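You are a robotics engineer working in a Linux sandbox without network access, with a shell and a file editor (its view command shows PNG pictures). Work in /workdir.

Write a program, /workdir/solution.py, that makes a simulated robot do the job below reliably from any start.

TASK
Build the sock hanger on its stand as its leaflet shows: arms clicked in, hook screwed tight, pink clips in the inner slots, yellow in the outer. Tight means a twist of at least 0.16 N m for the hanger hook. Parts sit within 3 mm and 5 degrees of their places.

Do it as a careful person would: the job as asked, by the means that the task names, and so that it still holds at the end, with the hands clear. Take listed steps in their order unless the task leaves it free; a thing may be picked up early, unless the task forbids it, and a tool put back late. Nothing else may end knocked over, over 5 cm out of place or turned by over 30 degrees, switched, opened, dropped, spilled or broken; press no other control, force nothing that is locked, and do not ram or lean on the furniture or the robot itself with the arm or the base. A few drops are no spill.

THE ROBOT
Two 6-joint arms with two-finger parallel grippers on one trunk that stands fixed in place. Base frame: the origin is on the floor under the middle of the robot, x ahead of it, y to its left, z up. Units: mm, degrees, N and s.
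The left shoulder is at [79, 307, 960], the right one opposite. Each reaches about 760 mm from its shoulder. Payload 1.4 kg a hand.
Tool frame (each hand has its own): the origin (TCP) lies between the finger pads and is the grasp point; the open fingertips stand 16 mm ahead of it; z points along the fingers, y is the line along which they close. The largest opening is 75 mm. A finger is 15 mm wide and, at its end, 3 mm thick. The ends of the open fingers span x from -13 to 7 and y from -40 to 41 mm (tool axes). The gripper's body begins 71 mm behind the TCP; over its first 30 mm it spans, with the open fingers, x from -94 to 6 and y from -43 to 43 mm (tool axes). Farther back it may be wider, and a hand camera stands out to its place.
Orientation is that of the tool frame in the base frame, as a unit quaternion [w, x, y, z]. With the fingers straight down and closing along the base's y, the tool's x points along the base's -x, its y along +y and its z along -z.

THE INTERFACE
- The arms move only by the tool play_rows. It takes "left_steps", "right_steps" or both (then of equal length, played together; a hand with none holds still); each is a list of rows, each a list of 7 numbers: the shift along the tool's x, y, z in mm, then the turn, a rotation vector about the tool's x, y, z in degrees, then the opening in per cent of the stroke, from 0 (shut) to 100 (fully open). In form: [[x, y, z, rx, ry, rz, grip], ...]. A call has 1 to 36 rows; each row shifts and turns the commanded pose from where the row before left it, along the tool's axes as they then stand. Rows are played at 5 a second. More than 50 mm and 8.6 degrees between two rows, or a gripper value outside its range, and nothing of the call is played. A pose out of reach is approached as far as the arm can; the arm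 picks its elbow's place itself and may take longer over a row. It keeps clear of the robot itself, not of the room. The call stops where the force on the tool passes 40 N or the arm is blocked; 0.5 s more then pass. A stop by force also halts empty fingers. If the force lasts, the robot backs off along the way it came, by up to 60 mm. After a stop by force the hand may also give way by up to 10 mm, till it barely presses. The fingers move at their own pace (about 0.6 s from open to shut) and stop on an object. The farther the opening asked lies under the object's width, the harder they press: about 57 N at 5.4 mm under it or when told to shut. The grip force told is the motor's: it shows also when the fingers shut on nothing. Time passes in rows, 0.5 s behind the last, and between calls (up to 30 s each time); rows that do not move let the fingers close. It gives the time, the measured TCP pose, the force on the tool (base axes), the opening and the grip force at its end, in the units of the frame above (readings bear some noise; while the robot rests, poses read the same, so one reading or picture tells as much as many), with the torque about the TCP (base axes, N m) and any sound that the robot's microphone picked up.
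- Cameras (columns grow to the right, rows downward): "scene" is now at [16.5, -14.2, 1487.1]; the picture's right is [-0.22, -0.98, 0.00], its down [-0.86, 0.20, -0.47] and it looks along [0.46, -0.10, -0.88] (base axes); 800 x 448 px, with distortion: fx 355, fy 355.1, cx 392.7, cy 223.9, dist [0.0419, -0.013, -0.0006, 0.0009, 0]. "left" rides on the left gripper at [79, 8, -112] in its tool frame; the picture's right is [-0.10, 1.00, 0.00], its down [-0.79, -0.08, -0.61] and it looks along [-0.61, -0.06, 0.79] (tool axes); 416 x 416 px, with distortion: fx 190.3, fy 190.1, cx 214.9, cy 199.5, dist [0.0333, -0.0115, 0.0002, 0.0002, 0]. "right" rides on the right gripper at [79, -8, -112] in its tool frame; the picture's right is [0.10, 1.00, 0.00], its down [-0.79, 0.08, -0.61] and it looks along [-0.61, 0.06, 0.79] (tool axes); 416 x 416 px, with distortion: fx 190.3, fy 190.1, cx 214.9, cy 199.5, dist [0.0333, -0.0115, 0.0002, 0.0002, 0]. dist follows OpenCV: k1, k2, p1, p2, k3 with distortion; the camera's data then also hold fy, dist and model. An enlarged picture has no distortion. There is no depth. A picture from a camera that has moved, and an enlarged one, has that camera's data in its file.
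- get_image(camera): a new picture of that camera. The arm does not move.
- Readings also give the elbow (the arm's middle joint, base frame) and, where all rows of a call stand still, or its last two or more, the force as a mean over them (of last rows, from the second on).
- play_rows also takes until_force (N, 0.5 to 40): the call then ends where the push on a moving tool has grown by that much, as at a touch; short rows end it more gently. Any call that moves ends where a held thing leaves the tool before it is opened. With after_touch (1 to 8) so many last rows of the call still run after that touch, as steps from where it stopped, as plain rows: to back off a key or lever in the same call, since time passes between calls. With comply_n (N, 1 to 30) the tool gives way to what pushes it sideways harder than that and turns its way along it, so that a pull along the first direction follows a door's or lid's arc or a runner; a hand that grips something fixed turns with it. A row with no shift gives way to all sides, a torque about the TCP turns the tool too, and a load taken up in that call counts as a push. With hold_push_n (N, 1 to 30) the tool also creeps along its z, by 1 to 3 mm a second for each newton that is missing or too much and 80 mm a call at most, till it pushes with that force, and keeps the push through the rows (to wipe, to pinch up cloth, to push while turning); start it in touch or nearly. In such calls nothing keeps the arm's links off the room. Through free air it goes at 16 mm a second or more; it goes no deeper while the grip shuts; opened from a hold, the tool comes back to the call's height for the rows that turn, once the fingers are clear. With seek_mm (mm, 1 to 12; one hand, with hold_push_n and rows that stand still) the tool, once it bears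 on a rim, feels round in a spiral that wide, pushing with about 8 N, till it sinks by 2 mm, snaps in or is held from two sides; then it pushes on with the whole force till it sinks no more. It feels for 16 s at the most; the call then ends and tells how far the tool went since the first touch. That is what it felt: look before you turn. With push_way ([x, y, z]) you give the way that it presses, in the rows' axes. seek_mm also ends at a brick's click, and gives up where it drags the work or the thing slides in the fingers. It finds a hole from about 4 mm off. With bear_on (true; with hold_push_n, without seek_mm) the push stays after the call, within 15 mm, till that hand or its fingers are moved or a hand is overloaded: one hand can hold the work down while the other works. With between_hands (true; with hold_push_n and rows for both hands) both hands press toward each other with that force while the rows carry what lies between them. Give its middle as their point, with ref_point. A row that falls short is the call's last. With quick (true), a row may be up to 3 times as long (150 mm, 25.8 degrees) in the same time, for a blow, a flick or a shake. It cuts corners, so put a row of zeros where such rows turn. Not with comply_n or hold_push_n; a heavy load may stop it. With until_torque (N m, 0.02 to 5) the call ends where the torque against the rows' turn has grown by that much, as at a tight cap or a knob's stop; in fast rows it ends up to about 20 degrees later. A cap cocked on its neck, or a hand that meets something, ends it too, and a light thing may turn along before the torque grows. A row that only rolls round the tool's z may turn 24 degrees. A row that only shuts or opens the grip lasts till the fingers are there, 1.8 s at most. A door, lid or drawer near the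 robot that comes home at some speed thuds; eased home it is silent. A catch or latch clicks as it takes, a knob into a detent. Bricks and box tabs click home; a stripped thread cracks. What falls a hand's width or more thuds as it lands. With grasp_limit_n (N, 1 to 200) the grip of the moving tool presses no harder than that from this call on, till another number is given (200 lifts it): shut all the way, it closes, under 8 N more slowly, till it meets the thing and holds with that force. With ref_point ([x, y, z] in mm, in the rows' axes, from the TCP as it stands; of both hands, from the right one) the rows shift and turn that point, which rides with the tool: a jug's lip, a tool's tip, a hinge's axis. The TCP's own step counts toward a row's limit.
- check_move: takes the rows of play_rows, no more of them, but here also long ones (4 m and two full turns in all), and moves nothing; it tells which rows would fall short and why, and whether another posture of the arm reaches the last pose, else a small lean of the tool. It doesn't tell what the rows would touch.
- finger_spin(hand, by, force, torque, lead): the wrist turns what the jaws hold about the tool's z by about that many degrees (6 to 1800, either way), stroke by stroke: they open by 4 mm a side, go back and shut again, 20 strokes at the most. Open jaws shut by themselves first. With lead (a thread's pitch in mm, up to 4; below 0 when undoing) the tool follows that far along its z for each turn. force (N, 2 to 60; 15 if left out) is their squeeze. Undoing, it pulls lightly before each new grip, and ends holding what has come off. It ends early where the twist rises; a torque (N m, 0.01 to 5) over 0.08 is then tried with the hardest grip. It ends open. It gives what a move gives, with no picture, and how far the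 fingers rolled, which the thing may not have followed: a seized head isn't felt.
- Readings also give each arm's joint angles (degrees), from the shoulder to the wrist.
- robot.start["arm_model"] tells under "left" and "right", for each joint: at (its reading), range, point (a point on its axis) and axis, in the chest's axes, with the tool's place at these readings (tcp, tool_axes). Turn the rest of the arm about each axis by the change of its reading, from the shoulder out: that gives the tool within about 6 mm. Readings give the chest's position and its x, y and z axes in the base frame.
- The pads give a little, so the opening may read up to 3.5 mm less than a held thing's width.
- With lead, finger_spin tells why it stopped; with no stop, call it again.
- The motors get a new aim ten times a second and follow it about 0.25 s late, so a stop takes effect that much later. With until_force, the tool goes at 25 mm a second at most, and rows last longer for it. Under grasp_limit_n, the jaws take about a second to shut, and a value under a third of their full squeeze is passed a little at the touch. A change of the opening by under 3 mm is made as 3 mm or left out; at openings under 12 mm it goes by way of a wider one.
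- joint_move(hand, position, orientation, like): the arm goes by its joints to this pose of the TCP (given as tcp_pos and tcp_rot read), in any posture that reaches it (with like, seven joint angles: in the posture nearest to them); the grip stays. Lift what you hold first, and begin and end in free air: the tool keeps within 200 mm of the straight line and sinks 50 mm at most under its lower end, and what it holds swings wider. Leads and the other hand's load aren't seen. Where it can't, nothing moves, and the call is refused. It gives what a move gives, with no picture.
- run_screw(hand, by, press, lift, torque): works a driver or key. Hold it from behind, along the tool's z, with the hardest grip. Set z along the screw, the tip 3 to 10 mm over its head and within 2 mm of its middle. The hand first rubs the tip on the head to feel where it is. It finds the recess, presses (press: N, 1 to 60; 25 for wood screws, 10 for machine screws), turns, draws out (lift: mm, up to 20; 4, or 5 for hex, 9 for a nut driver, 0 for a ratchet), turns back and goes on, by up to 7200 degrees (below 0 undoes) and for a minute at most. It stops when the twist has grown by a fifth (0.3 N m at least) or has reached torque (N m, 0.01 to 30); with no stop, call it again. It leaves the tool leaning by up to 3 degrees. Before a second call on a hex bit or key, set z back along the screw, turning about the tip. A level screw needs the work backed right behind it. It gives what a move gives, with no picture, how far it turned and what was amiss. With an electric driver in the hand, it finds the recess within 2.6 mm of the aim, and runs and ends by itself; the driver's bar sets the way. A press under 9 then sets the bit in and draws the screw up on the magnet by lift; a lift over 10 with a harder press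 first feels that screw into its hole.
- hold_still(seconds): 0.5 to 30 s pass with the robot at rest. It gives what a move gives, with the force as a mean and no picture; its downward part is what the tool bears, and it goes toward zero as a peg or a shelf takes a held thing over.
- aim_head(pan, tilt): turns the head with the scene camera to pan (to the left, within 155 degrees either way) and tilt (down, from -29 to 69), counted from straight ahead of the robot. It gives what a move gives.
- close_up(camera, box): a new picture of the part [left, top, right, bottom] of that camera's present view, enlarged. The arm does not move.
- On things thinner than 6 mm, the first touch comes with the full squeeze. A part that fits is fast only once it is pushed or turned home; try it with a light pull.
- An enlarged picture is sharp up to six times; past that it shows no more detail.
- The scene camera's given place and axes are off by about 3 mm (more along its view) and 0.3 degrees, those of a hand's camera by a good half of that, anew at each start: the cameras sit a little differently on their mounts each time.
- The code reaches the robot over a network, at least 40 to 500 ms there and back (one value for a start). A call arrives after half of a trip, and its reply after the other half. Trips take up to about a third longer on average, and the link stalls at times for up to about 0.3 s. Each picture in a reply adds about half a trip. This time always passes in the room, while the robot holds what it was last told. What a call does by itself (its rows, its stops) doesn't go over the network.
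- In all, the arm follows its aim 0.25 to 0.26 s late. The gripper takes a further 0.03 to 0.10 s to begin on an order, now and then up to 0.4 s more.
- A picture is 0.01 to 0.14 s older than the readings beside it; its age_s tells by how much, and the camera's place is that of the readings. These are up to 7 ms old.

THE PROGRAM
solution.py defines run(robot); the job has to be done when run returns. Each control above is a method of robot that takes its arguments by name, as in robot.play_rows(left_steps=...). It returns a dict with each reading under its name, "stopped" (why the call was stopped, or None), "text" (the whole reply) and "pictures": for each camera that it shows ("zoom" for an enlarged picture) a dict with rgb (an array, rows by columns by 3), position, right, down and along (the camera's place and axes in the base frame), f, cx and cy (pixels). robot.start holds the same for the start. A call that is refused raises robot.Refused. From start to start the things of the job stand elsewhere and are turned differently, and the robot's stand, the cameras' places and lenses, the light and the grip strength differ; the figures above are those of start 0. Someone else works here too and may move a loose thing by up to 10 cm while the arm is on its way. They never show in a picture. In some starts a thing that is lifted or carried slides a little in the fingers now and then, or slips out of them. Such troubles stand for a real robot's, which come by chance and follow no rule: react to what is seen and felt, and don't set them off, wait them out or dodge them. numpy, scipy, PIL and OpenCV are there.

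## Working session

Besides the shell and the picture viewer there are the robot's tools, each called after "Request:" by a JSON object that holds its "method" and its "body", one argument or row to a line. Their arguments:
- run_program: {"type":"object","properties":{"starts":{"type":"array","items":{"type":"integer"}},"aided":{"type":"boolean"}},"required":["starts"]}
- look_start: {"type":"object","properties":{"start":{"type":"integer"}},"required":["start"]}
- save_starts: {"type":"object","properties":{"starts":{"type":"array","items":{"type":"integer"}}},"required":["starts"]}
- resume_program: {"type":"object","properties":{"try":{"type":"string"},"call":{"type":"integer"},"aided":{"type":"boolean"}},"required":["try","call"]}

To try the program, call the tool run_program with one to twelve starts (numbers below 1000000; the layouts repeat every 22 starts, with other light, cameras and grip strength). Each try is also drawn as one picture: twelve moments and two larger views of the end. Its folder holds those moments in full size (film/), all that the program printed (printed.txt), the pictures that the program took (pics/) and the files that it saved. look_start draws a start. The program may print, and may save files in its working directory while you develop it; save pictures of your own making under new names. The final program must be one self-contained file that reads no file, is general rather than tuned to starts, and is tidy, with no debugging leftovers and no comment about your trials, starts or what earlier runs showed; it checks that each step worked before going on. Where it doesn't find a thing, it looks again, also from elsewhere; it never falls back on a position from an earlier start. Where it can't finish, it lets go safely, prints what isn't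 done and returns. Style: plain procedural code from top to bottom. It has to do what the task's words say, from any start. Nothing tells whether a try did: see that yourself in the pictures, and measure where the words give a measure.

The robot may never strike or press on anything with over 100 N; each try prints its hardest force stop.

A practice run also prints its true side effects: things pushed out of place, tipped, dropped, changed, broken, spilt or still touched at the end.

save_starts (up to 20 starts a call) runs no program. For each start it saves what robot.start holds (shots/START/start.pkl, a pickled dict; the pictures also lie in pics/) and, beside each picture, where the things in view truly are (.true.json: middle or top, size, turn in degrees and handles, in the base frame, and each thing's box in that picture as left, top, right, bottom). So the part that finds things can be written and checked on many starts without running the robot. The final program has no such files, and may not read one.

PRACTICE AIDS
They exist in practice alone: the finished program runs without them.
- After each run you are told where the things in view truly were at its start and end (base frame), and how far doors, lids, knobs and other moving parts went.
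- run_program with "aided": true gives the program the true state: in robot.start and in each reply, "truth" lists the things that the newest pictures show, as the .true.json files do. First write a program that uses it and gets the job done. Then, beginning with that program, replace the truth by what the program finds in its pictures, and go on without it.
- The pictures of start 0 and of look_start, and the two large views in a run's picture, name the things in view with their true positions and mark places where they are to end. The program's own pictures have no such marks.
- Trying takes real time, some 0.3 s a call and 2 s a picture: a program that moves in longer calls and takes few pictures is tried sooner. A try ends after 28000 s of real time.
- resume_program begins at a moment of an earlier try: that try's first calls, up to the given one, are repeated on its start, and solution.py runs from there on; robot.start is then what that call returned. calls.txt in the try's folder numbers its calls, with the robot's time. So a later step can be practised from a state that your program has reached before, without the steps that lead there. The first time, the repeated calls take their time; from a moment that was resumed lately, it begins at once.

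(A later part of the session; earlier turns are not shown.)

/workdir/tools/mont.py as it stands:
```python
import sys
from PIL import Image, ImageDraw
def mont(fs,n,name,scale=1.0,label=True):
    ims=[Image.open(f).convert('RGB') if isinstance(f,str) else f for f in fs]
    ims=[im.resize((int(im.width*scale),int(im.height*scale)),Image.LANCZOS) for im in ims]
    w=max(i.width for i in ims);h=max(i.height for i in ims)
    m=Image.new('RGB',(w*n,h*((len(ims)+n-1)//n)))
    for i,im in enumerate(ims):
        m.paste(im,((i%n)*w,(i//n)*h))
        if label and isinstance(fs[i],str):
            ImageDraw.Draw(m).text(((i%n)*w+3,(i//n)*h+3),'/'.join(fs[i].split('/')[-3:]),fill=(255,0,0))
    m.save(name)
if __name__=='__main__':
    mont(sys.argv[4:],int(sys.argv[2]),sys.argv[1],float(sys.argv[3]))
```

```bash
cd /workdir; sed -n 1,260p src/80_build*
```

```text
# ---------------------------------------------------------------- putting parts in their places

def aim(frame):
    """The tool's pose that brings the held part to a frame. A clip may lean a little to gain reach."""
    hand, tool, pivot = now["holding"]["hand"], frame @ inv(now["holding"]["held"]), apply(frame, (0, 0, -8))
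    leans = (0, 2, -2, 4, -4, 6, -6) if now["holding"]["kind"] in SLOT_RADIUS else (0,)
    tool = max((pose(pivot, tool[:3, 1] * angle) @ pose(-pivot) @ tool for angle in leans), key=lambda tool: min(4, reserve(hand, tool)))
    if reserve(hand, tool) < -4 or not room(hand, raised(tool, 3)[None], max(20, opening(hand)), reliefs()[[0, 0, 0, 0]])[0]:
        raise Trouble("the part sits so in the fingers that the hand cannot bring it to its place")
    return tool


def downward(hand):
    return [float(v) for v in -where(hand)[2, :3]]


def see_hub(hand, cover=(), turns=(0,)):
    """Where the hand's camera sees the hub; its twist on the stand is noted."""
    for turns, reach, enough in ((turns, 5, 0.66), ((0, -4, 4, -8, 8, -13), 10, 0.55)):
        fit = sight(hand, built_shape(), [hanger() @ spin(turn) for turn in turns], reach, (3, 3, 2, 0.7, 0.7, 4), cover, HUB[0][::9, :3])
        if fit["share"] > enough:
            now["twist"] = between(now["hub"], fit["frame"])[5]
            return fit["frame"]
    raise Trouble("the hand's camera does not make out the hub")


def set_down(hand, frame, slant, width):
    """Sets the held part down on the table."""
    def tool():
        kind, held = now["holding"]["kind"], now["holding"]["held"]
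        pivot = frame @ inv(held) @ pose((0, 0, 12))
        return over_table(grounded(kind, pivot @ pose(turn=(0, -slant, 0)) @ inv(pivot) @ frame) @ inv(held), width, TABLE)

    travel(hand, raised(tool(), 30))
    in_hand()
    move(hand, raised(tool(), 8), pace=10)
    move(hand, raised(tool(), -0.5), pace=3)
    unload(hand)
    release(hand, width)


def press(hand, *pushes):
    """Presses down with one force after the other, and tells whether a click was heard."""
    for push in pushes:
        play(hand, [np.zeros(6)] * 8, hold_push_n=push, push_way=downward(hand))
        if "snap" in now["reply"]["text"] or "click" in now["reply"]["text"]:
            return True
    return False


def press_with_fingertips(arm):
    """Presses on the root of an arm that stands loose in its pocket."""
    ways = [(heading, tilt) for heading in range(0, 360, 15) for tilt in range(10, 55, 10)]
    pokes = np.array([arm["local"] @ tool_pose((25, 0, 9), heading, tilt) @ pose((-5.5, 0, -16)) for heading, tilt in ways])
    hand, i = easiest(raised(hanger() @ pokes, 2), 0, reliefs(), [np.sin(np.radians(heading)) ** 2 + (tilt / 40) ** 2 for heading, tilt in ways])
    approach(hand, raised(hanger() @ pokes[i], 20), 0)
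    tool = see_hub(hand) @ pokes[i]
    settle(hand, raised(tool, 9))
    heard = press(hand, 10, 26, 30)
    unload(hand)
    move(hand, raised(tool, 30), pace=12)
    return heard


def press_loose_arms():
    """An arm's "loose" counts the presses at which it was not heard to click."""
    for arm in now["built"].values():
        while 0 < arm.get("loose", 0) < 4:
            arm["loose"] += 1
            if press_with_fingertips(arm):
                arm["loose"] = 0


def into_pocket(hand, stop):
    """Lines an arm's peg up with its pocket, lowers it in and presses it home.

    The camera judges the peg's distance least well, so further tries aim a little outward or inward."""
    travel(hand, raised(aim(stop["frame"]), 30))
    for outward in (0, 2, -1.5, 3.5, 0.5, -2.5, 2, 5):
        in_hand()
        for height in (14.5, 12):
            seat = see_hub(hand, held_solids()) @ stop["local"]
            tool = aim(seat @ pose((outward, 0, 0)))
            settle(hand, raised(tool, height), 0.5)
        move(hand, raised(tool, 7), raised(tool, 0), pace=2.5)
        show(hand, "down", tool)  #dbg
        heard = press(hand, 10)
        peg = apply(inv(seat) @ where(hand) @ now["holding"]["held"], (24, 0, 0))
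        print("peg", outward, peg)  #dbg
        if heard or peg[2] < 3.3:
            break
        unload(hand)
        move(hand, raised(tool, 14), raised(tool, 28), pace=6)
    else:
        raise Trouble("an arm does not enter its pocket")
    heard = heard or press(hand, 26, 30)
    unload(hand)
    release(hand, 20)
    now["built"][stop["name"]] = dict(on_hanger(*stop["name"]), loose=int(not heard))
    press_loose_arms()


def see_slot(hand, stop, cover):
    """Where the hand's camera sees the hanger, judged by the arm that holds a slot."""
    k, radius = stop["name"][1], SLOT_RADIUS[stop["kind"]]
    frame = hanger() @ spin(60 * k)
    cover = cover + around(hand, frame @ pose((100, 0, 9)), now["built"]["arm", k], stop)
    for turns in ((0,), (0, -3, 3, -6, 6)):
        fit = sight(hand, ARM, [frame @ spin(turn) for turn in turns], 6, (3, 3, 2, 1, 1, 1.5), cover, column(oblong(45, 136, -12, 9), 0, 9))
        if fit["share"] > 0.6:
            now["twist"] += np.degrees(apply(inv(frame) @ fit["frame"], (radius, 0, 9))[1] / radius) * 0.8
            return fit["frame"] @ spin(-60 * k)
    raise Trouble("the hand's camera does not make out an arm's slot")


def out_by(hand, hub, stop):
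    """How far a held clip is from the end of its slot."""
    return (where(hand) @ now["holding"]["held"] - hub @ on_hanger(*stop["name"])["local"])[:3, 3] @ slot_way(stop)


def out_of_slot(hand, stop):
    """Draws a held clip on until it is clear of its arm, which may follow it as far as the hanger has play, and lifts it."""
    clear, now["twist"] = way_out(stop, None) @ slot_way(stop), 0
    try:
        for _ in range(5):
            short = clear - out_by(hand, see_slot(hand, stop, held_solids()), stop)
            print("out", round(short, 1), round(now["twist"], 1))  #dbg
            if short < 1:
                break
            move(hand, pose(slot_way(stop) * (short + 1.5)) @ where(hand), pace=4)
    except Trouble:
        move(hand, pose(slot_way(stop) * 15) @ where(hand), pace=4)
    move(hand, raised(where(hand), 75), pace=12)


def slide_clip(hand, *poses, pace=3):
    if not move(hand, *poses, pace=pace):
        raise Trouble("a clip did not get into its slot: %s" % now["reply"]["stopped"])


def at_slot(hub, stop, out, outward=0, up=6):
    """The tool's pose that holds a clip so far out of its slot, so far outward along the arm and so high over its seat."""
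    return pose(slot_way(stop) * out + np.cross(UP, slot_way(stop)) * outward + UP * up) @ aim(hub @ stop["local"])


def stem_in(hand, stop, outward):
    """Slides a clip's stem into its slot from the side and lets its head down. Tells whether the stem found the slot.

    The hanger turns away from the push until its play on the stand is used up."""
    in_hand()
    for out in (19, 14):
        hub = see_slot(hand, stop, held_solids())
        settle(hand, at_slot(hub, stop, out, outward), 0.6)
    slide_clip(hand, at_slot(hub, stop, 7, outward), at_slot(hub, stop, 1, outward))
    hub = hub @ spin(max(0, PLAY - now["twist"]))
    now["twist"] = max(PLAY, now["twist"])
    for _ in range(3):
        inside = at_slot(hub, stop, -1.5, outward)
        slide_clip(hand, inside)
        hub = see_slot(hand, stop, held_solids())
        short = out_by(hand, hub, stop)
        print("short", round(short, 1), round(now["twist"], 1))  #dbg
        if not 1 < short < 8:
            break
    slide_clip(hand, raised(inside, -5.8) if short < 3.5 else at_slot(hub, stop, 21, outward))
    now["twist"] = min(PLAY, now["twist"])
    return short < 3.5


def into_slot(hand, stop):
    """Hangs a clip in its slot and checks its seat. Further tries aim a little outward or inward."""
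    outs = way_out(stop, None) @ slot_way(stop) + np.array([7, 3.5, 0])
    clear = outs[(effort(hand, np.array([at_slot(hanger(), stop, out) for out in outs]), 20, reliefs(), 74) - outs / 2).argmin()]
    high = max((80, 70, 60, 50), key=lambda up: min(4, reserve(hand, at_slot(hanger(), stop, clear, up=up))))
    travel(hand, at_slot(hanger(), stop, clear, up=high))
    in_hand()
    hub = see_slot(hand, stop, held_solids())
    settle(hand, at_slot(hub, stop, clear, up=high), 1.2)
    beside = at_slot(hub, stop, clear)
    try:
        slide_clip(hand, beside, pace=12)
        if not any(stem_in(hand, stop, outward) for outward in (0, 4.5, -4.5)):
            raise Trouble("a clip's stem does not find its slot")
    except Trouble:
        if now["holding"]:
            move(hand, raised(where(hand), max(0, (beside - where(hand))[2, 3])), beside, pace=5)
        raise
    release(hand, 26, 25)
    now["things"].append(stop)
    hub = see_slot(hand, stop, placed(CLIP, frame_of(stop))[1])
    seat = hub @ stop["local"]
    fit = spun(sight(hand, CLIP, perches(seat, stop), 8, (3, 3, 0.3, 3, 3, 2), around(hand, seat, stop)))
    miss, out = between(seat, fit["frame"]), (fit["frame"] - seat)[:3, 3] @ slot_way(stop)
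    print("seat", miss, round(out, 1), round(fit["share"], 2), fit["count"], round(now["twist"], 1))  #dbg
    if fit["share"] < 0.5:
        raise Trouble("a clip is not seen in its slot")
    if out > 2.5 or size(miss[:2]) > 5 or size(miss[3:5]) > 7 or abs(miss[5]) > 4:
        stop["local"] = inv(hub) @ fit["frame"]
    elif "bound" not in stop:
        now["built"][stop["name"]] = now["things"].pop()


def heading_of(tool):
    return wrap(bearing(tool[:3, 1]) - 90)


def onto_stud(hand, stop):
    """Sets the hook on the stud and starts its thread under a light push."""
    travel(hand, raised(aim(stop["frame"]), 22))
    in_hand()
    for height in (10, 6):
        hub = see_hub(hand, held_solids())
        tool = aim(hub @ stop["local"])
        settle(hand, raised(tool, height), 0.5)
    move(hand, raised(tool, -1), pace=2)
    swings = np.array([swung(tool, hub[:3, 3], angle) for angle in range(10, 130, 10)])
    wind(hand, 10 * np.append(np.isinf(effort(hand, swings, 64, reliefs())), True).argmax(), hold_push_n=4, push_way=downward(hand))
    unload(hand)
    yaw = bearing((inv(hanger()) @ where(hand) @ now["holding"]["held"])[:3, 0])
    now["built"][stop["name"]], now["tight"] = on_hanger("hook", 0, yaw), 0
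    release(hand, 66, 20)


def collar_grip(height, heading, tilt):
    return tool_pose(now["hub"][:3, 3] + UP * (height + 10), heading, tilt) @ pose((0, 0, -12))


def screwing_grip():
    """The hand, the tilt and the range of headings that give the longest strokes at the stud."""
    headings, maps, best = np.arange(-150, 151, 5), reliefs(now["built"]["hook", 0]), (0,)
    for hand, tilt in itertools.product(HANDS, range(30, 55, 5)):
        free = effort(hand, np.array([collar_grip(10, heading, tilt) for heading in headings]), 66, maps, 8) < 1.8
        for run in np.split(np.arange(len(free)), np.flatnonzero(np.diff(free)) + 1):
            if free[run[0]]:
                best = max(best, (min(5 * len(run), 150) - tilt / 2, hand, tilt, headings[run[0]], headings[run[-1]]))
    if best[0] < 60:
        raise Trouble("no hand has room to turn the hook")
    return best[1:]


def see_hook(hand, turned):
    """How the hook stands on the stud after it was turned so far: its bearing and its height over the hub."""
    hook = now["built"]["hook", 0]
    yaw, height = bearing(frame_of(hook)[:3, 0]) - turned, hook["local"][2, 3] - turned * 1.25 / 360
    hub = see_hub(hand, placed(HOOK, spin(yaw, now["hub"][:3, 3] + UP * height))[1], (0, -4, 4))
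    guess = hub @ spin(yaw - bearing(hub[:3, 0]), UP * height)
    fit = sight(hand, HOOK, [guess @ spin(turn) for turn in (0, -12, 12, 168, 180, 192)], 2, (0.3, 0.3, 2, 0.3, 0.3, 8))
    if fit["share"] < 0.43:
        raise Trouble("the hook is not seen on the stud")
    yaw, height = bearing(fit["frame"][:3, 0]), height + np.clip(between(guess, fit["frame"])[2], -1.5, 1.5) * 0.6
    hook["local"] = spin(yaw - bearing(hanger()[:3, 0]), UP * height)
    return yaw, height


def screw_tight():
    """Turns the hook stroke by stroke. The hub gives on its stand like a spring, so its twist shows the torque."""
    hand, tilt, last, first = screwing_grip()
    print("screwing", hand, tilt, last, first)  #dbg
```

```bash
cd /workdir; sed -n 261,500p src/80_build*
```

```text
    heading = (first + last) / 2
    approach(hand, raised(collar_grip(now["built"]["hook", 0]["local"][2, 3], heading, tilt), 25), 66)
    (yaw, height), twists = see_hook(hand, 0), []
    for stroke in range(60):
        start = min(range(first, last, -5), key=lambda a: max(45, abs(wrap(yaw - a, 180))))
        if not move(hand, *[collar_grip(height, a, tilt) for a in np.linspace(heading, start, int(abs(start - heading) / 6) + 2)]):
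            now["shunned"].append((hand, where(hand)))
            raise Trouble("the hand met something at the hook")
        set_width(hand, 0)
        if not grips_part(hand, KIT["hook"]["thick"]):
            raise Trouble("the fingers do not get the hook's collar")
        heading = heading_of(where(hand))
        for _ in range(40):
            if heading < last + 4 or now["tight"] > 1:
                break
            step = 150 if height > 11.4 else 30 if height > 10.6 else 12 if now["twist"] > -7.5 else 6
            wind(hand, min(heading - last, step), until_torque=0.3)
            turned = wrap(heading - heading_of(where(hand)))
            heading, (yaw, height) = heading - turned, see_hook(hand, turned)
            twists.append(now["twist"])
            now["tight"] += now["twist"] < max(-11, min(-9.5, np.median(twists) - 3.8)) and height < 10.8
            print("stroke", stroke, round(heading), round(yaw), round(height, 2), round(now["twist"], 1), now["reply"][hand + "_ft_torque"][2], now["reply"]["stopped"])  #dbg
        if now["tight"] > 1:
            wind(hand, now["twist"] - 1)
            release(hand, 66, 25)
            now["twist"] = 0
            return see_hook(hand, 0)
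        set_width(hand, 66, 3)
    raise Trouble("the hook does not get tight")


def straighten():
    """Nudges the hanger, by one of its arms, back to the middle of its play on the stand."""
    now["nudges"] += 1
    straddles = np.array([spin(60 * k) @ pinch((100, 0, 8.3), 180, tilt) for k in range(6) for tilt in range(15, 45, 5)])
    hand, i = easiest(hanger() @ straddles, 32, reliefs())
    approach(hand, raised(hanger() @ straddles[i], 25), 32)
    for _ in range(4):
        hub = see_hub(hand, placed(HOOK, frame_of(now["built"]["hook", 0]))[1], (0, -2, 2))
        print("straighten", now["twist"])  #dbg
        move(hand, hub @ straddles[i], pace=8)
        if abs(now["twist"]) < 0.8:
            break
        move(hand, hub @ spin(-now["twist"] - PLAY * np.sign(now["twist"])) @ straddles[i], pace=4)
        now["twist"] = 0
    release(hand, 32, 30)


# ---------------------------------------------------------------- making room for the hanger

SWEEP = np.array([rot((0, 0, 60 * k + turn)) @ (radius, 0, 0) for k in range(6) for turn in range(-17, 10, 2) for radius in (100, 120, 137)])
PUSHES = dict(block=(72, [((40 * s, y, 15), (-s, 0, 0)) for s in (1, -1) for y in range(-110, 111, 10)]
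                     + [((x, 130 * s, 15), (0, -s, 0)) for s in (1, -1) for x in (-20, 0, 20)]),
              leaflet=(115, [((x, height * np.tan(np.pi / 6), height), (0, 1, 0)) for x in range(-160, 161, 20) for height in (35, 70)]))


def clearance(name, frame):
    """How far the block or the leaflet keeps from where arms and hanging clips will be."""
    x, y, _ = apply(inv(frame) @ now["hub"], SWEEP).T
    return (np.maximum(x * np.sign(x.mean()) - 40, abs(y) - 130) if name == "block" else 15 - y).min()


def plan_push(name, home):
    """The push that clears the hanger and leaves the thing nearest to its home: hand, first pose and way."""
    frame, maps, pushes = now[name], reliefs(), []
    rim = prism(oblong(-41, 41, -131, 131), 0, 1, foot=False, sides=False)[::3, :3]
    radius, sides = PUSHES[name]
    for spot, way in sides:
        way, moved = frame[:3, :3] @ way, frame
        for distance in range(5, 100, 5):
            moved = pushed(moved, radius, np.array(spot[:2]), 5 * way)
            points, off, turn = apply(moved, rim), size(moved[:2, 3] - home[:2, 3]), abs(wrap(between(home, moved)[5], 180))
            fresh = (abs(apply(inv(frame), points)[:, :2]) - (45, 135)).max(1) > 0
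            if turn > 25 or name == "block" and maps[0][cells(points[fresh])].max(initial=0) > TABLE:
                break
            if clearance(name, moved) > clearance(name, frame) + 2:
                pushes.append((max(0, 6 - clearance(name, moved)) * 2 + off / 2 + turn / 3, spot, way, distance, moved))
    tips = np.array([tool_pose((0, 0, 0), heading, tilt) @ pose((0, 0, -13)) for heading in range(-150, 151, 15) for tilt in range(0, 65, 10)])
    best = (np.inf,)
    for cost, spot, way, distance, moved in sorted(pushes, key=lambda push: push[0]):
        if cost < best[0]:
            firsts = pose(apply(frame, spot) - 17 * way) @ tips
            for hand in HANDS:
                ends = pose(way * distance) @ firsts
                total = cost + 2 * effort(hand, firsts, 0, maps, 60)
                total[(reserve(hand, pose(12 * way) @ ends) < 5) | (room(hand, frame @ inv(moved) @ ends, 0, maps) < 2)] = np.inf
                best = min(best, (total.min(), hand, firsts[total.argmin()], way * (distance + 11)), key=lambda push: push[0])
    return best[1:]


def push_aside(name):
    """Pushes the block of clips or the leaflet aside, as little as will do, if it stands under the hanger."""
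    home = now[name]
    for _ in range(5):
        print(name, round(clearance(name, now[name]), 1), between(home, now[name])[[0, 1, 5]])  #dbg
        push = plan_push(name, home) if clearance(name, now[name]) < 1 else ()
        if not push:
            break
        hand, first, way = push
        approach(hand, raised(first, 25), 0)
        if move(hand, first, pace=10):
            move(hand, pose(way) @ first, pace=5, until_force=22)
        show(hand, "pushed", pose(way) @ first)  #dbg
        move(hand, pose(-10 * unit(way)) @ where(hand), pose(-10 * unit(way) + 60 * UP) @ where(hand), pace=20)
        survey()


# ---------------------------------------------------------------- the job

SETBACKS, MOVES = 15, 70


def bring(thing, hand, grip, stop, slant):
    """Takes a part to its place or to a stop on the way there. A grip that fails is shunned from then on."""
    now["moves"] += 1
    if now["moves"] > MOVES:
        raise Trouble("the parts do not reach their places")
    print(now["reply"]["clock"], thing["kind"], thing["site"], frame_of(thing)[:3, 3].round(), hand, "->", stop["site"], stop.get("name"), "via" * ("bound" in stop), round(stop.get("strain", 0) / 0.7) or "", round(heading_of(stop["frame"] @ grip)), round(180 - lean(stop["frame"] @ grip)), now.pop("log"))  #dbg
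    now["shunned"].append((hand, frame_of(thing) @ grip))
    if not pick(thing, hand, grip, gape(thing), KIT[thing["kind"]]["thick"]):
        return
    now["shunned"][-1] = (hand, stop["frame"] @ grip)
    if stop["site"] == "table":
        set_down(hand, stop["frame"], slant, gape(stop))
        now["things"].append(stop)
        stop["frame"] = find(hand, stop, stop["frame"], 15)
    else:
        dict(pocket=into_pocket, stud=onto_stud, slot=into_slot)[stop["site"]](hand, stop)
    now["shunned"].pop()


def rake(thing, hand, poses):
    """Sets the shut fingertips down behind a part and draws it over the table."""
    entry, over, first, last = poses
    print(now["reply"]["clock"], "rake", thing["kind"], thing["frame"][:3, 3].round(), hand, apply(inv(thing["frame"]) @ first, (0, 0, 16)).round(), round(heading_of(first)), first[2, 1:3], (last - first)[:3, 3])  #dbg
    now["shunned"].append((hand, first))
    approach(hand, entry, 0)
    try:
        if move(hand, over, pace=10):
            tip = apply(first, (0, 0, 16))
            off = pose(apply(find(hand, thing, thing["frame"], 12) @ inv(thing["frame"]), tip) - tip)
            if move(hand, off @ over, off @ first, pace=5):
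                move(hand, off @ last, pace=5, until_force=18)
            show(hand, "raked", off @ last)  #dbg
    finally:
        move(hand, raised(where(hand), (entry - where(hand))[2, 3]), entry, pace=10)


def fetch(thing, hand, grip, frame):
    """Takes a part with an odd grip and sets it down handier. The next time, another spot is preferred."""
    print(now["reply"]["clock"], "fetch", thing["kind"], thing["frame"][:3, 3].round(), round(lean(thing["frame"])), hand, "->", frame[:3, 3].round(), round(lean(frame)), apply(grip, (0, 0, 12)).round(), (thing["frame"] @ grip)[2, 1:3], (frame @ grip)[2, 1:3])  #dbg
    now["shunned"].append((hand, thing["frame"] @ grip))
    if pick(thing, hand, grip, ODD_WIDE, ODD_THICK):
        now["shunned"][-1] = (hand, frame @ squared(thing["kind"], grip))
        set_down(hand, frame, 0, ODD_CLEAR)
        now["things"].append(dict(thing, frame=frame))


def fetch_stranded():
    """Brings the parts that lie far off, shut in or the wrong way up to where they are handy."""
    while now["moves"] < MOVES:
        moves = [(fetch_move(thing), fetch, thing) for thing in stranded(8)]
        if not any(move_[0] < 45 for move_, _, _ in moves):
            moves += [(rake_move(thing), rake, thing) for thing in stranded(20)]
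        (cost, *how), step, thing = min(moves, key=lambda entry: entry[0][0], default=((np.inf,), None, None))
        if cost == np.inf:
            break
        print("cost", round(cost, 1))  #dbg
        now["moves"] += 1
        step(thing, *how)
        survey()


def left_to_do():
    missing = {kind: sum((kind, k) not in now["built"] for k in range(count)) for kind, count in COUNTS.items()}
    return ["%d %s part(s) not in place" % (n, kind) for kind, n in missing.items() if n] + ["hook not tight"] * int(now["tight"] < 2)


def next_step():
    """Does the first of the leaflet's steps that is still open."""
    press_loose_arms()
    push_aside("leaflet")
    push_aside("block")
    fetch_stranded()
    for kind in COUNTS:
        if open_goals(kind) or kind == "hook" and now["tight"] < 2:
            while open_goals(kind):
                move_ = choose(kind)
                if not move_:
                    return bring(*clearing_move(kind))
                bring(*move_)
            return screw_tight() if kind == "hook" else None
    straighten()


def build():
    """Goes from step to step. After each step or setback the hands are freed and the table is looked over anew."""
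    setbacks = []
    while len(setbacks) < SETBACKS and setbacks.count(len(now["built"])) < 8:
        try:
            free_hands()
            survey()
            if not left_to_do() and (abs(now["twist"]) < 0.8 or now["nudges"] > 2):
                return
            next_step()
        except Exception as trouble:
            print("Setback:", trouble)
            trace(trouble)  #dbg
            setbacks.append(len(now["built"]))


def attempt(step):
    """Tells whether a step went through."""
    try:
        step()
    except Exception as trouble:
        print("Setback:", trouble)
        trace(trouble)  #dbg
        return False
    return True


def run(robot):
    start = robot.start
    now.update(robot=robot, reply=start, lens=start["pictures"], width={h: 75 for h in HANDS}, sights={h: [] for h in HANDS},
               errors={h: USUAL_ERRORS for h in HANDS}, slack={h: np.zeros(6) for h in HANDS},
               mount={h: inv(read_pose(start, h)) @ camera_pose(start["pictures"][h]) for h in HANDS},
               twist=0.0, tight=0, moves=0, nudges=0, views=0, built={}, things=[], shunned=[], missed=[], holding=None)
    if any(attempt(get_ready) for _ in range(2)):
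        build()
    finish()


def finish():
    undone = [] if any(attempt(free_hands) for _ in range(3)) else ["hands not clear"]
    undone += left_to_do() + ["an arm not heard to click in" for arm in now["built"].values() if arm.get("loose")]
    print("Not done: " + ", ".join(undone) if undone else "The sock hanger is built.")
```

```bash
cd /workdir; ls; ls runs | tail -20; ls runs/053 | head -30; ls shots | head -50; cat exp/common.py; cat tools/dev.py tools/sub.py
```

```text
__pycache__
exp
pics
runs
shots
solution.py
src
src_c10
src_c11
src_c12
src_c13
src_c14
src_c15
src_c8
src_c9
start0
tools
052_start49
052_start54
052_start55
052_start56
052_start58
052_start62
052_start63
052_start64
053_start100
053_start101
053_start102
053_start103
053_start104
053_start105
053_start106
053_start107
053_start108
053_start109
053_start110
053_start111
0
1
10
11
12
13
14
15
16
17
18
19
2
20
21
3
4
5
6
7
8
9
import pickle,os,time,traceback
np.set_printoptions(precision=2,suppress=True,linewidth=170)
_log=open('log.txt','w');_print=print
def print(*a):
    _print(*a,file=_log);_log.flush()
def trace(t):
    if not isinstance(t,Trouble):print(traceback.format_exc());_print('EXC',repr(t)[:80])
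def extra(r):
    return [l for l in r['text'].split('\n') if l and not l.startswith(('left_','right_','clock','chest','head','left joints','right joints','stops so far'))]
def show(h,tag='',T=None):
    r=now['reply'];W=where(h)
    print(tag,h[0],'t',r['clock'],W[:3,3],'' if T is None else np.r_[W[:3,3]-T[:3,3],rotvec(W@inv(T))],'F',force(h),'op',opening(h),r['stopped'] or '',extra(r) or '')
_travel=travel
def travel(hand,target):
    _travel(hand,target);m=size((where(hand)-target)[:3,3])
    if m>5:print('   arrival',round(m,1))
def save(name):
    pickle.dump({k:v for k,v in now.items() if k!='robot'},open(name+'.pkl','wb'))
def load(robot,name):
    now['views']=1;now.update(pickle.load(open(name,'rb')));now.update(robot=Counted(robot),reply=robot.start);_calls[0]=int(name[-8:-4])
def snap(cam,P,r,tag=''):
    C=eye_of(cam);pts=apply(inv(C),np.array(P,float)+np.vstack([np.eye(3),-np.eye(3)])*r)
    return close_up(cam,pts,2)
def draw(p,m,X,cover=(),scale=2,im=None,col=(255,0,0)):
    if im is None:im=cv2.resize(p['rgb'],None,fx=scale,fy=scale,interpolation=cv2.INTER_CUBIC)
    for u in in_sight(p,m,X,cover)[1]:
        cv2.circle(im,tuple(int(v) for v in((u+.5)*scale-.5)*16),12,col,-1,cv2.LINE_AA,4)
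    return im
_sight=sight;_n=[0];_calls=[0]
class Counted:
    def __init__(s,r):s.r=r;s.start=r.start;s.Refused=r.Refused
    def __getattr__(s,k):
        f=getattr(s.r,k)
        def g(**a):
            _calls[0]+=1;return f(**a)
        return g
def sight(camera,shape,guesses,reach,give,cover=(),focus=None):
    import sys
    f=_sight(camera,shape,guesses,reach,give,cover,focus);_n[0]+=1
    if 'picture' in f:
        im=draw(f['picture'],shape,f['view'],f['cover'],1.5);cv2.putText(im,f"{_n[0]} {f['share']:.2f} {f['count']}",(5,30),0,1,(0,255,0),2)
        cv2.imwrite(f'fit{_n[0]:03d}.jpg',im[:,:,::-1],[1,80])
    print('   fit',_n[0],sys._getframe(1).f_code.co_name,camera[0],round(f['share'],2),f['count'],between(guesses[0],f['frame']))
    return f
_play=play
def play(hand,steps,**o):
    import sys
    d=_play(hand,steps,**o);r=now['reply']
    if r['stopped'] or extra(r) or 'hold_push_n' in o or abs(force(hand)).max()>16:show(hand,'   play#%d %s %s'%(_calls[0],sys._getframe(2+('_play2' in globals())).f_code.co_name,o.get('hold_push_n','')))
    return d
_choose=choose
def choose(*a):
    save('at%04d'%_calls[0]);print('--- call',_calls[0],'real',round(time.time()-_t0))
    return _choose(*a)
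_settle=settle
def settle(hand,target,*a):
    c=_calls[0];_settle(hand,target,*a);m=between(where(hand),target)
    if size(m[:3])>1.2:print('   settle',_calls[0]-c,m,round(reserve(hand,target)))
_survey=survey
def survey():
    _survey();print('survey',[(t['kind'],t['frame'][:3,3].round().tolist(),round(lean(t['frame']))) for t in now['things'] if t['site']=='table'],sum(t['site']=='hole' for t in now['things']),'built',len(now['built']),'twist',round(now['twist'],1))
_panorama=panorama
def panorama(camera):
    p=_panorama(camera);now['pano']={k:v for k,v in p.items() if k!='rgb'};cv2.imwrite('pano%04d.jpg'%_calls[0],p['rgb'][:,:,::-1],[1,95]);save('sv%04d'%_calls[0]);return p
_run=run;_t0=time.time()
def run(robot):
    try:
        (main if 'main' in globals() else lambda r:_run(Counted(r)))(robot)
    except Exception:
        t=traceback.format_exc();print(t);_print(t[-130:])
    _print([l.replace('Setback: the','')[:44].strip() for l in open('log.txt') if l.startswith(('Setback','Not done','The sock'))]);_print('calls',_calls[0],'real',round(time.time()-_t0),'built',len(now.get('built',())))
import glob,json,pickle,sys,time,os
for _f in sorted(glob.glob('/workdir/src/*.py')): exec(compile(open(_f).read(),_f,'exec'))
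from PIL import Image
sys.path.insert(0,'/workdir/tools')
from mont import mont
np.set_printoptions(precision=2,suppress=True,linewidth=170)
def loadpic(f):
    p=json.load(open(f.replace('.png','.json')))
    p['rgb']=cv2.imread(f)[:,:,::-1].copy()
    return p
def draw(p,m,X,cover=(),scale=2,im=None,col=(255,0,0)):
    if im is None:im=cv2.resize(p['rgb'],None,fx=scale,fy=scale,interpolation=cv2.INTER_CUBIC)
    for u in in_sight(p,m,X,cover)[1]:
        cv2.circle(im,tuple(int(v) for v in((u+.5)*scale-.5)*16),12,col,-1,cv2.LINE_AA,4)
    return im
def sheet(ims,n,scale=1,name='/tmp/a.png'):
    mont([Image.fromarray(i) if isinstance(i,np.ndarray) else i for i in ims],n,name,scale)
import inspect
def defaults(fn):return {k:v.default for k,v in inspect.signature(fn).parameters.items() if v.default is not inspect._empty}
_ns=[];_mode=[None,0]
def edge(start,end,first,second,curved=False):
    start,end=np.array(start,float),np.array(end,float);n=max(1,round(size(end-start)/1.2))
    if _mode[0]=='rec':_ns.append(n)
    if _mode[0]=='play':n=_ns[_mode[1]];_mode[1]+=1
    return [[*(start+(end-start)*(i+.5)/n),*unit(end-start),*first,*second,curved] for i in range(n)]
def bundle(fn,par,free,obs,Xs,spans,sig=None,psig=3):
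    """obs: (picture, group, args, cover, pre) ; view = pre@Xs[group]"""
    X0=list(Xs);par=dict(par);p0=dict(par);nf=len(free);D=np.zeros((len(Xs),6));sig=np.array(sig if sig is not None else [[10]*6]*len(Xs),float)
    for span in spans:
        cache={};A=[];b=[];w=[]
        for p,g,args,cover,pre in obs:
            if args not in cache:
                _ns.clear();_mode[0]='rec';m=fn(*args,**par);J=[]
                for k in free:
                    _mode[:]=['play',0];J.append((fn(*args,**{**par,k:par[k]+.01})[0][:,:3]-m[0][:,:3]))
                _mode[0]=None;cache[args]=m,J
            m,J=cache[args];X=pre@nudged(X0[g],D[g])
            rows,spots,nn=in_sight(p,m,X,cover)
            if len(rows)<5:continue
            off,wt=nearest_edges(p,spots,nn,span);P=m[0][rows,:3]
            a=np.zeros((len(rows),nf+6*len(Xs)))
            for i,j in enumerate(J):a[:,i]=((pixels(p,apply(X,P+j[rows]))-spots)*nn).sum(1)/.01
            for i,d in enumerate(np.eye(6)*.01):a[:,nf+6*g+i]=((pixels(p,apply(pre@nudged(X0[g],D[g]+d),P))-spots)*nn).sum(1)/.01
            A.append(a);b.append(off);w.append(wt)
        A=np.vstack(A);b=np.concatenate(b);w=np.concatenate(w);K=1/np.r_[[psig]*nf,sig.ravel()]**2;cur=np.r_[[par[k]-p0[k] for k in free],D.ravel()];c=np.zeros(len(K))
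        for k in range(10):
            t=.5*w/(1+((A@c-b)/(max(.5,span/4)*(3 if k<3 else 1)))**2)
            c=np.linalg.solve(A.T@(A*t[:,None])+np.diag(K),A.T@(t*b)-K*cur)
        for k,v in zip(free,c):par[k]+=v
        D+=c[nf:].reshape(-1,6)
    print({k:round(float(v),2) for k,v in par.items()},'share',np.mean((abs(A@c-b)<1)&(w>.15)).round(2))
    return par,[nudged(X,d) for X,d in zip(X0,D)],D
def state(s,run=None):
    f=sorted(glob.glob(f'/workdir/runs/{run or "*"}_start{s}/state.pkl'))[0 if run is None else -1]
    now.clear();now.update(pickle.load(open(f,'rb')));return now['pano']
def sub(p,a,b):
    p='/workdir/src/'+[f for f in __import__('os').listdir('/workdir/src') if f.startswith(p)][0] if p[0].isdigit() else p
    s=open(p).read();assert s.count(a)==1,(p,s.count(a),a);open(p,'w').write(s.replace(a,b))
def cut(p,a,b,new):
    import os
    p='/workdir/src/'+[f for f in os.listdir('/workdir/src') if f.startswith(p)][0]
    s=open(p).read();i=s.index(a);j=s.index(b,i) if b else len(s);open(p,'w').write(s[:i]+new+s[j:])ls: cannot access 'runs/053': No such file or directory
```

```bash
cd /workdir; ls runs | sed 's/_start.*//' | uniq -c | tail -25; ls runs/053_start100 | grep -v -E 'fit|pano|pkl'; ls runs | grep -E '_start(8|10|52|54|30|32)$'; cat shots/8/pics/000_scene.true.json | head -c 2500
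```

```text
      5 029
      1 030
      1 031
      1 032
      6 033
      1 034
     11 035
      4 036
      6 037
      1 038
      8 039
      8 040
      8 041
      8 042
      1 043
      1 044
      1 045
     12 046
      1 047
      1 048
     12 049
      8 050
      8 051
     10 052
     12 053
calls.txt
film
film.png
log.txt
pics
printed.txt
solution.py
025_start10
025_start8
033_start10
036_start10
036_start8
037_start10
039_start10
039_start8
046_start52
046_start54
050_start54
051_start54
052_start54
{"time_s": 0.0, "things": [{"name": "hanger arm", "centre": [251.0, 63.0, 738.0], "size": [121.0, 21.0, 21.0], "yaw": -104.0, "tilt": 0, "foot_top_z": [728.0, 748.0], "box": [363, 261, 406, 282]}, {"name": "pink hanger clip", "centre": [376.0, -195.0, 769.0], "size": [18.0, 13.0, 88.0], "yaw": -103.0, "tilt": 0, "foot_top_z": [725.0, 813.0], "box": [476, 226, 487, 241]}, {"name": "yellow hanger clip", "centre": [366.0, -238.0, 769.0], "size": [18.0, 13.0, 88.0], "yaw": -103.0, "tilt": 0, "foot_top_z": [725.0, 813.0], "box": [491, 231, 504, 245]}, {"name": "hanger arm", "centre": [297.0, 51.0, 738.0], "size": [121.0, 21.0, 21.0], "yaw": -104.0, "tilt": 0, "foot_top_z": [728.0, 748.0], "box": [369, 246, 411, 266]}, {"name": "pink hanger clip", "centre": [409.0, -248.0, 769.0], "size": [18.0, 13.0, 88.0], "yaw": -103.0, "tilt": 0, "foot_top_z": [725.0, 813.0], "box": [493, 217, 507, 232]}, {"name": "yellow hanger clip", "centre": [419.0, -205.0, 769.0], "size": [18.0, 13.0, 88.0], "yaw": -103.0, "tilt": 0, "foot_top_z": [725.0, 813.0], "box": [479, 213, 490, 227]}, {"name": "hanger arm", "centre": [344.0, 39.0, 738.0], "size": [121.0, 21.0, 21.0], "yaw": -104.0, "tilt": 0, "foot_top_z": [728.0, 748.0], "box": [376, 232, 417, 251]}, {"name": "pink hanger clip",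 "centre": [461.0, -216.0, 769.0], "size": [18.0, 13.0, 88.0], "yaw": -103.0, "tilt": 0, "foot_top_z": [725.0, 813.0], "box": [482, 200, 493, 215]}, {"name": "yellow hanger clip", "centre": [451.0, -258.0, 769.0], "size": [18.0, 13.0, 88.0], "yaw": -103.0, "tilt": 0, "foot_top_z": [725.0, 813.0], "box": [496, 204, 510, 219]}, {"name": "hanger arm", "centre": [390.0, 27.0, 738.0], "size": [121.0, 21.0, 21.0], "yaw": -104.0, "tilt": 0, "foot_top_z": [728.0, 748.0], "box": [382, 218, 422, 238]}, {"name": "pink hanger clip", "centre": [494.0, -268.0, 769.0], "size": [18.0, 13.0, 88.0], "yaw": -103.0, "tilt": 0, "foot_top_z": [725.0, 813.0], "box": [499, 192, 512, 207]}, {"name": "yellow hanger clip", "centre": [504.0, -226.0, 769.0], "size": [18.0, 13.0, 88.0], "yaw": -103.0, "tilt": 0, "foot_top_z": [725.0, 813.0], "box": [485, 188, 496, 203]}, {"name": "hanger arm", "centre": [437.0, 15.0, 738.0], "size": [121.0, 21.0, 21.0], "yaw": -104.0, "tilt": 0, "foot_top_z": [728.0, 748.0], "box": [388, 208, 421, 222]}, {"name": "pink hanger clip", "centre": [547.0, -236.0, 769.0], "size": [18.0, 13.0, 88.0], "yaw": -103.0, "tilt": 0, "foot_top_z": [725.0, 813.0], "box": [487, 176, 499, 192]}, {"name": "yellow hange
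```

```bash
cd /workdir; for d in runs/*_start{8,10,52,54}; do echo $d; grep -E '^(block|leaflet) ' $d/log.txt 2>/dev/null | uniq | head -8; done 2>/dev/null | tail -70
```

```text
block 1.8 [0. 0. 0.]
leaflet 31.8 [0. 0. 0.]
block 1.8 [0. 0. 0.]
runs/025_start10
runs/033_start10
block -73.2 [0. 0. 0.]
block -37.2 [-40.98   7.33 165.29]
block -37.2 [0. 0. 0.]
runs/036_start10
leaflet 0.99 513 [-95.95   1.26  -2.32  -0.     0.    -0.21]
block -73.3 [0. 0. 0.]
leaflet 1.0 513 [-63.94   1.93  -3.22  -0.     0.    -0.09]
block -36.7 [ 41.46  -7.89 -14.89]
leaflet 1.0 513 [-63.92   1.93  -3.22  -0.     0.    -0.09]
block -5.1 [ 93.15 -28.77 155.47]
runs/037_start10
block -73.5 [0. 0. 0.]
block -37.6 [ 41.06  -6.7  165.25]
block -14.5 [ 92.19 -31.12 -29.7 ]
block -14.5 [0. 0. 0.]
block 4.1 [-13.69   0.01   2.77]
block 4.1 [0. 0. 0.]
block 3.8 [0. 0. 0.]
block 4.1 [0. 0. 0.]
runs/039_start10
leaflet 48.6 [0. 0. 0.]
block -73.3 [0. 0. 0.]
block -37.7 [-40.73   5.89 165.61]
block -11.5 [-92.37  28.23 -27.72]
leaflet 47.4 [0. 0. 0.]
block -11.6 [0. 0. 0.]
leaflet 47.4 [0. 0. 0.]
block -11.6 [0. 0. 0.]
runs/046_start52
leaflet 29.9 [0. 0. 0.]
block -51.6 [0. 0. 0.]
block -26.8 [ -26.92   -3.32 -169.77]
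block 1.2 [ -58.08  -13.78 -161.57]
leaflet 31.2 [0. 0. 0.]
block 1.3 [0. 0. 0.]
leaflet 31.3 [0. 0. 0.]
block 0.4 [0. 0. 0.]
runs/046_start54
leaflet 47.2 [0. 0. 0.]
block -73.3 [0. 0. 0.]
block -37.4 [-40.88   7.16 -14.61]
block -16.0 [-83.22  23.4  -24.05]
block 4.8 [-98.39  -9.64 156.19]
leaflet 49.7 [0. 0. 0.]
block 4.7 [0. 0. 0.]
leaflet 48.8 [0. 0. 0.]
runs/050_start54
leaflet 48.7 [0. 0. 0.]
block -72.8 [0. 0. 0.]
block -36.2 [-41.51   6.78 164.77]
block -10.8 [-90.54  27.53 -26.52]
block 15.4 [-105.33   31.1   -20.31]
runs/051_start54
leaflet 49.7 [0. 0. 0.]
block -73.2 [0. 0. 0.]
block -39.1 [ 38.87  -5.88 -14.22]
block -14.5 [ 81.5  -22.39 -22.04]
block 2.8 [ 91.85 -24.02 161.89]
runs/052_start54
leaflet 46.9 [0. 0. 0.]
block -73.1 [0. 0. 0.]
block -37.0 [-40.78   7.98 165.43]
block -22.7 [-76.98  21.73 155.55]
block -2.5 [-97.55  33.57 -26.62]
block 2.5 [-100.37   35.17  154.56]
```

Request:
{"method": "look_start", "body": {
  "start": 10
}}

```text
clock: 0.0
left_tcp_pos: [286.3, 420.5, 1008.0]
left_tcp_rot: [-0.003, -0.002, 1.0, 0.003]
left_wrist_force: [0.2, 0.5, 0.0]
left_ft_torque: [0.0, 0.0, 0.0]
left_opening: 75.0
left_finger_force: 0.0
left_joint angles: [-23.8, 5.6, 0.0, 92.4, 82.1, 90.5, -23.5]
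left_elbow: [101.9, 318.0, 1222.7]
right_tcp_pos: [226.2, -496.6, 1008.8]
right_tcp_rot: [-0.001, 0.003, 1.0, -0.005]
right_wrist_force: [-0.3, -1.1, 0.6]
right_ft_torque: [-0.03, -0.03, 0.03]
right_opening: 75.0
right_finger_force: 0.0
right_joint angles: [-42.8, 3.4, 0.0, 94.5, 81.7, 90.5, -42.5]
right_elbow: [85.8, -324.0, 1223.7]
chest position: [-0.1, 0.2, 960.0]
chest axes: [[1.0, 0.0, 0.0], [0.0, 1.0, 0.0], [0.0, 0.0, 1.0]]
head pan, tilt: [-25.0, 64.7]
pictures: runs/054_start10/pics/000_scene.png, runs/054_start10/pics/000_right.png, runs/054_start10/pics/000_left.png
```

Request:
{"method": "look_start", "body": {
  "start": 8
}}

```text
clock: 0.0
left_tcp_pos: [271.2, 33.5, 1010.7]
left_tcp_rot: [0.0, 0.003, 1.0, -0.002]
left_wrist_force: [-0.8, 0.8, 0.1]
left_ft_torque: [0.01, 0.02, -0.01]
left_opening: 74.9
left_finger_force: 0.1
left_joint angles: [46.3, 22.5, 0.0, 70.5, 86.9, 89.9, 45.9]
left_elbow: [144.0, 213.1, 1204.1]
right_tcp_pos: [274.8, -283.8, 1010.1]
right_tcp_rot: [0.003, -0.002, 1.0, 0.003]
right_wrist_force: [-0.2, -0.9, 0.1]
right_ft_torque: [-0.04, 0.0, 0.02]
right_opening: 74.9
right_finger_force: 0.0
right_joint angles: [3.4, -2.7, 0.0, 100.4, 82.0, 89.7, 3.2]
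right_elbow: [67.1, -300.0, 1224.0]
chest position: [0.3, 0.1, 960.0]
chest axes: [[1.0, 0.0, 0.0], [0.0, 1.0, 0.0], [0.0, 0.0, 1.0]]
head pan, tilt: [6.4, 62.7]
pictures: runs/055_start8/pics/000_scene.png, runs/055_start8/pics/000_right.png, runs/055_start8/pics/000_left.png
```

```bash
cd /workdir; cat runs/046_start54/printed.txt | tail -20
```

```text
['Setback: no way was found to bring the next', 'The sock hanger is built.']
calls 1237 real 2115 built 19
```

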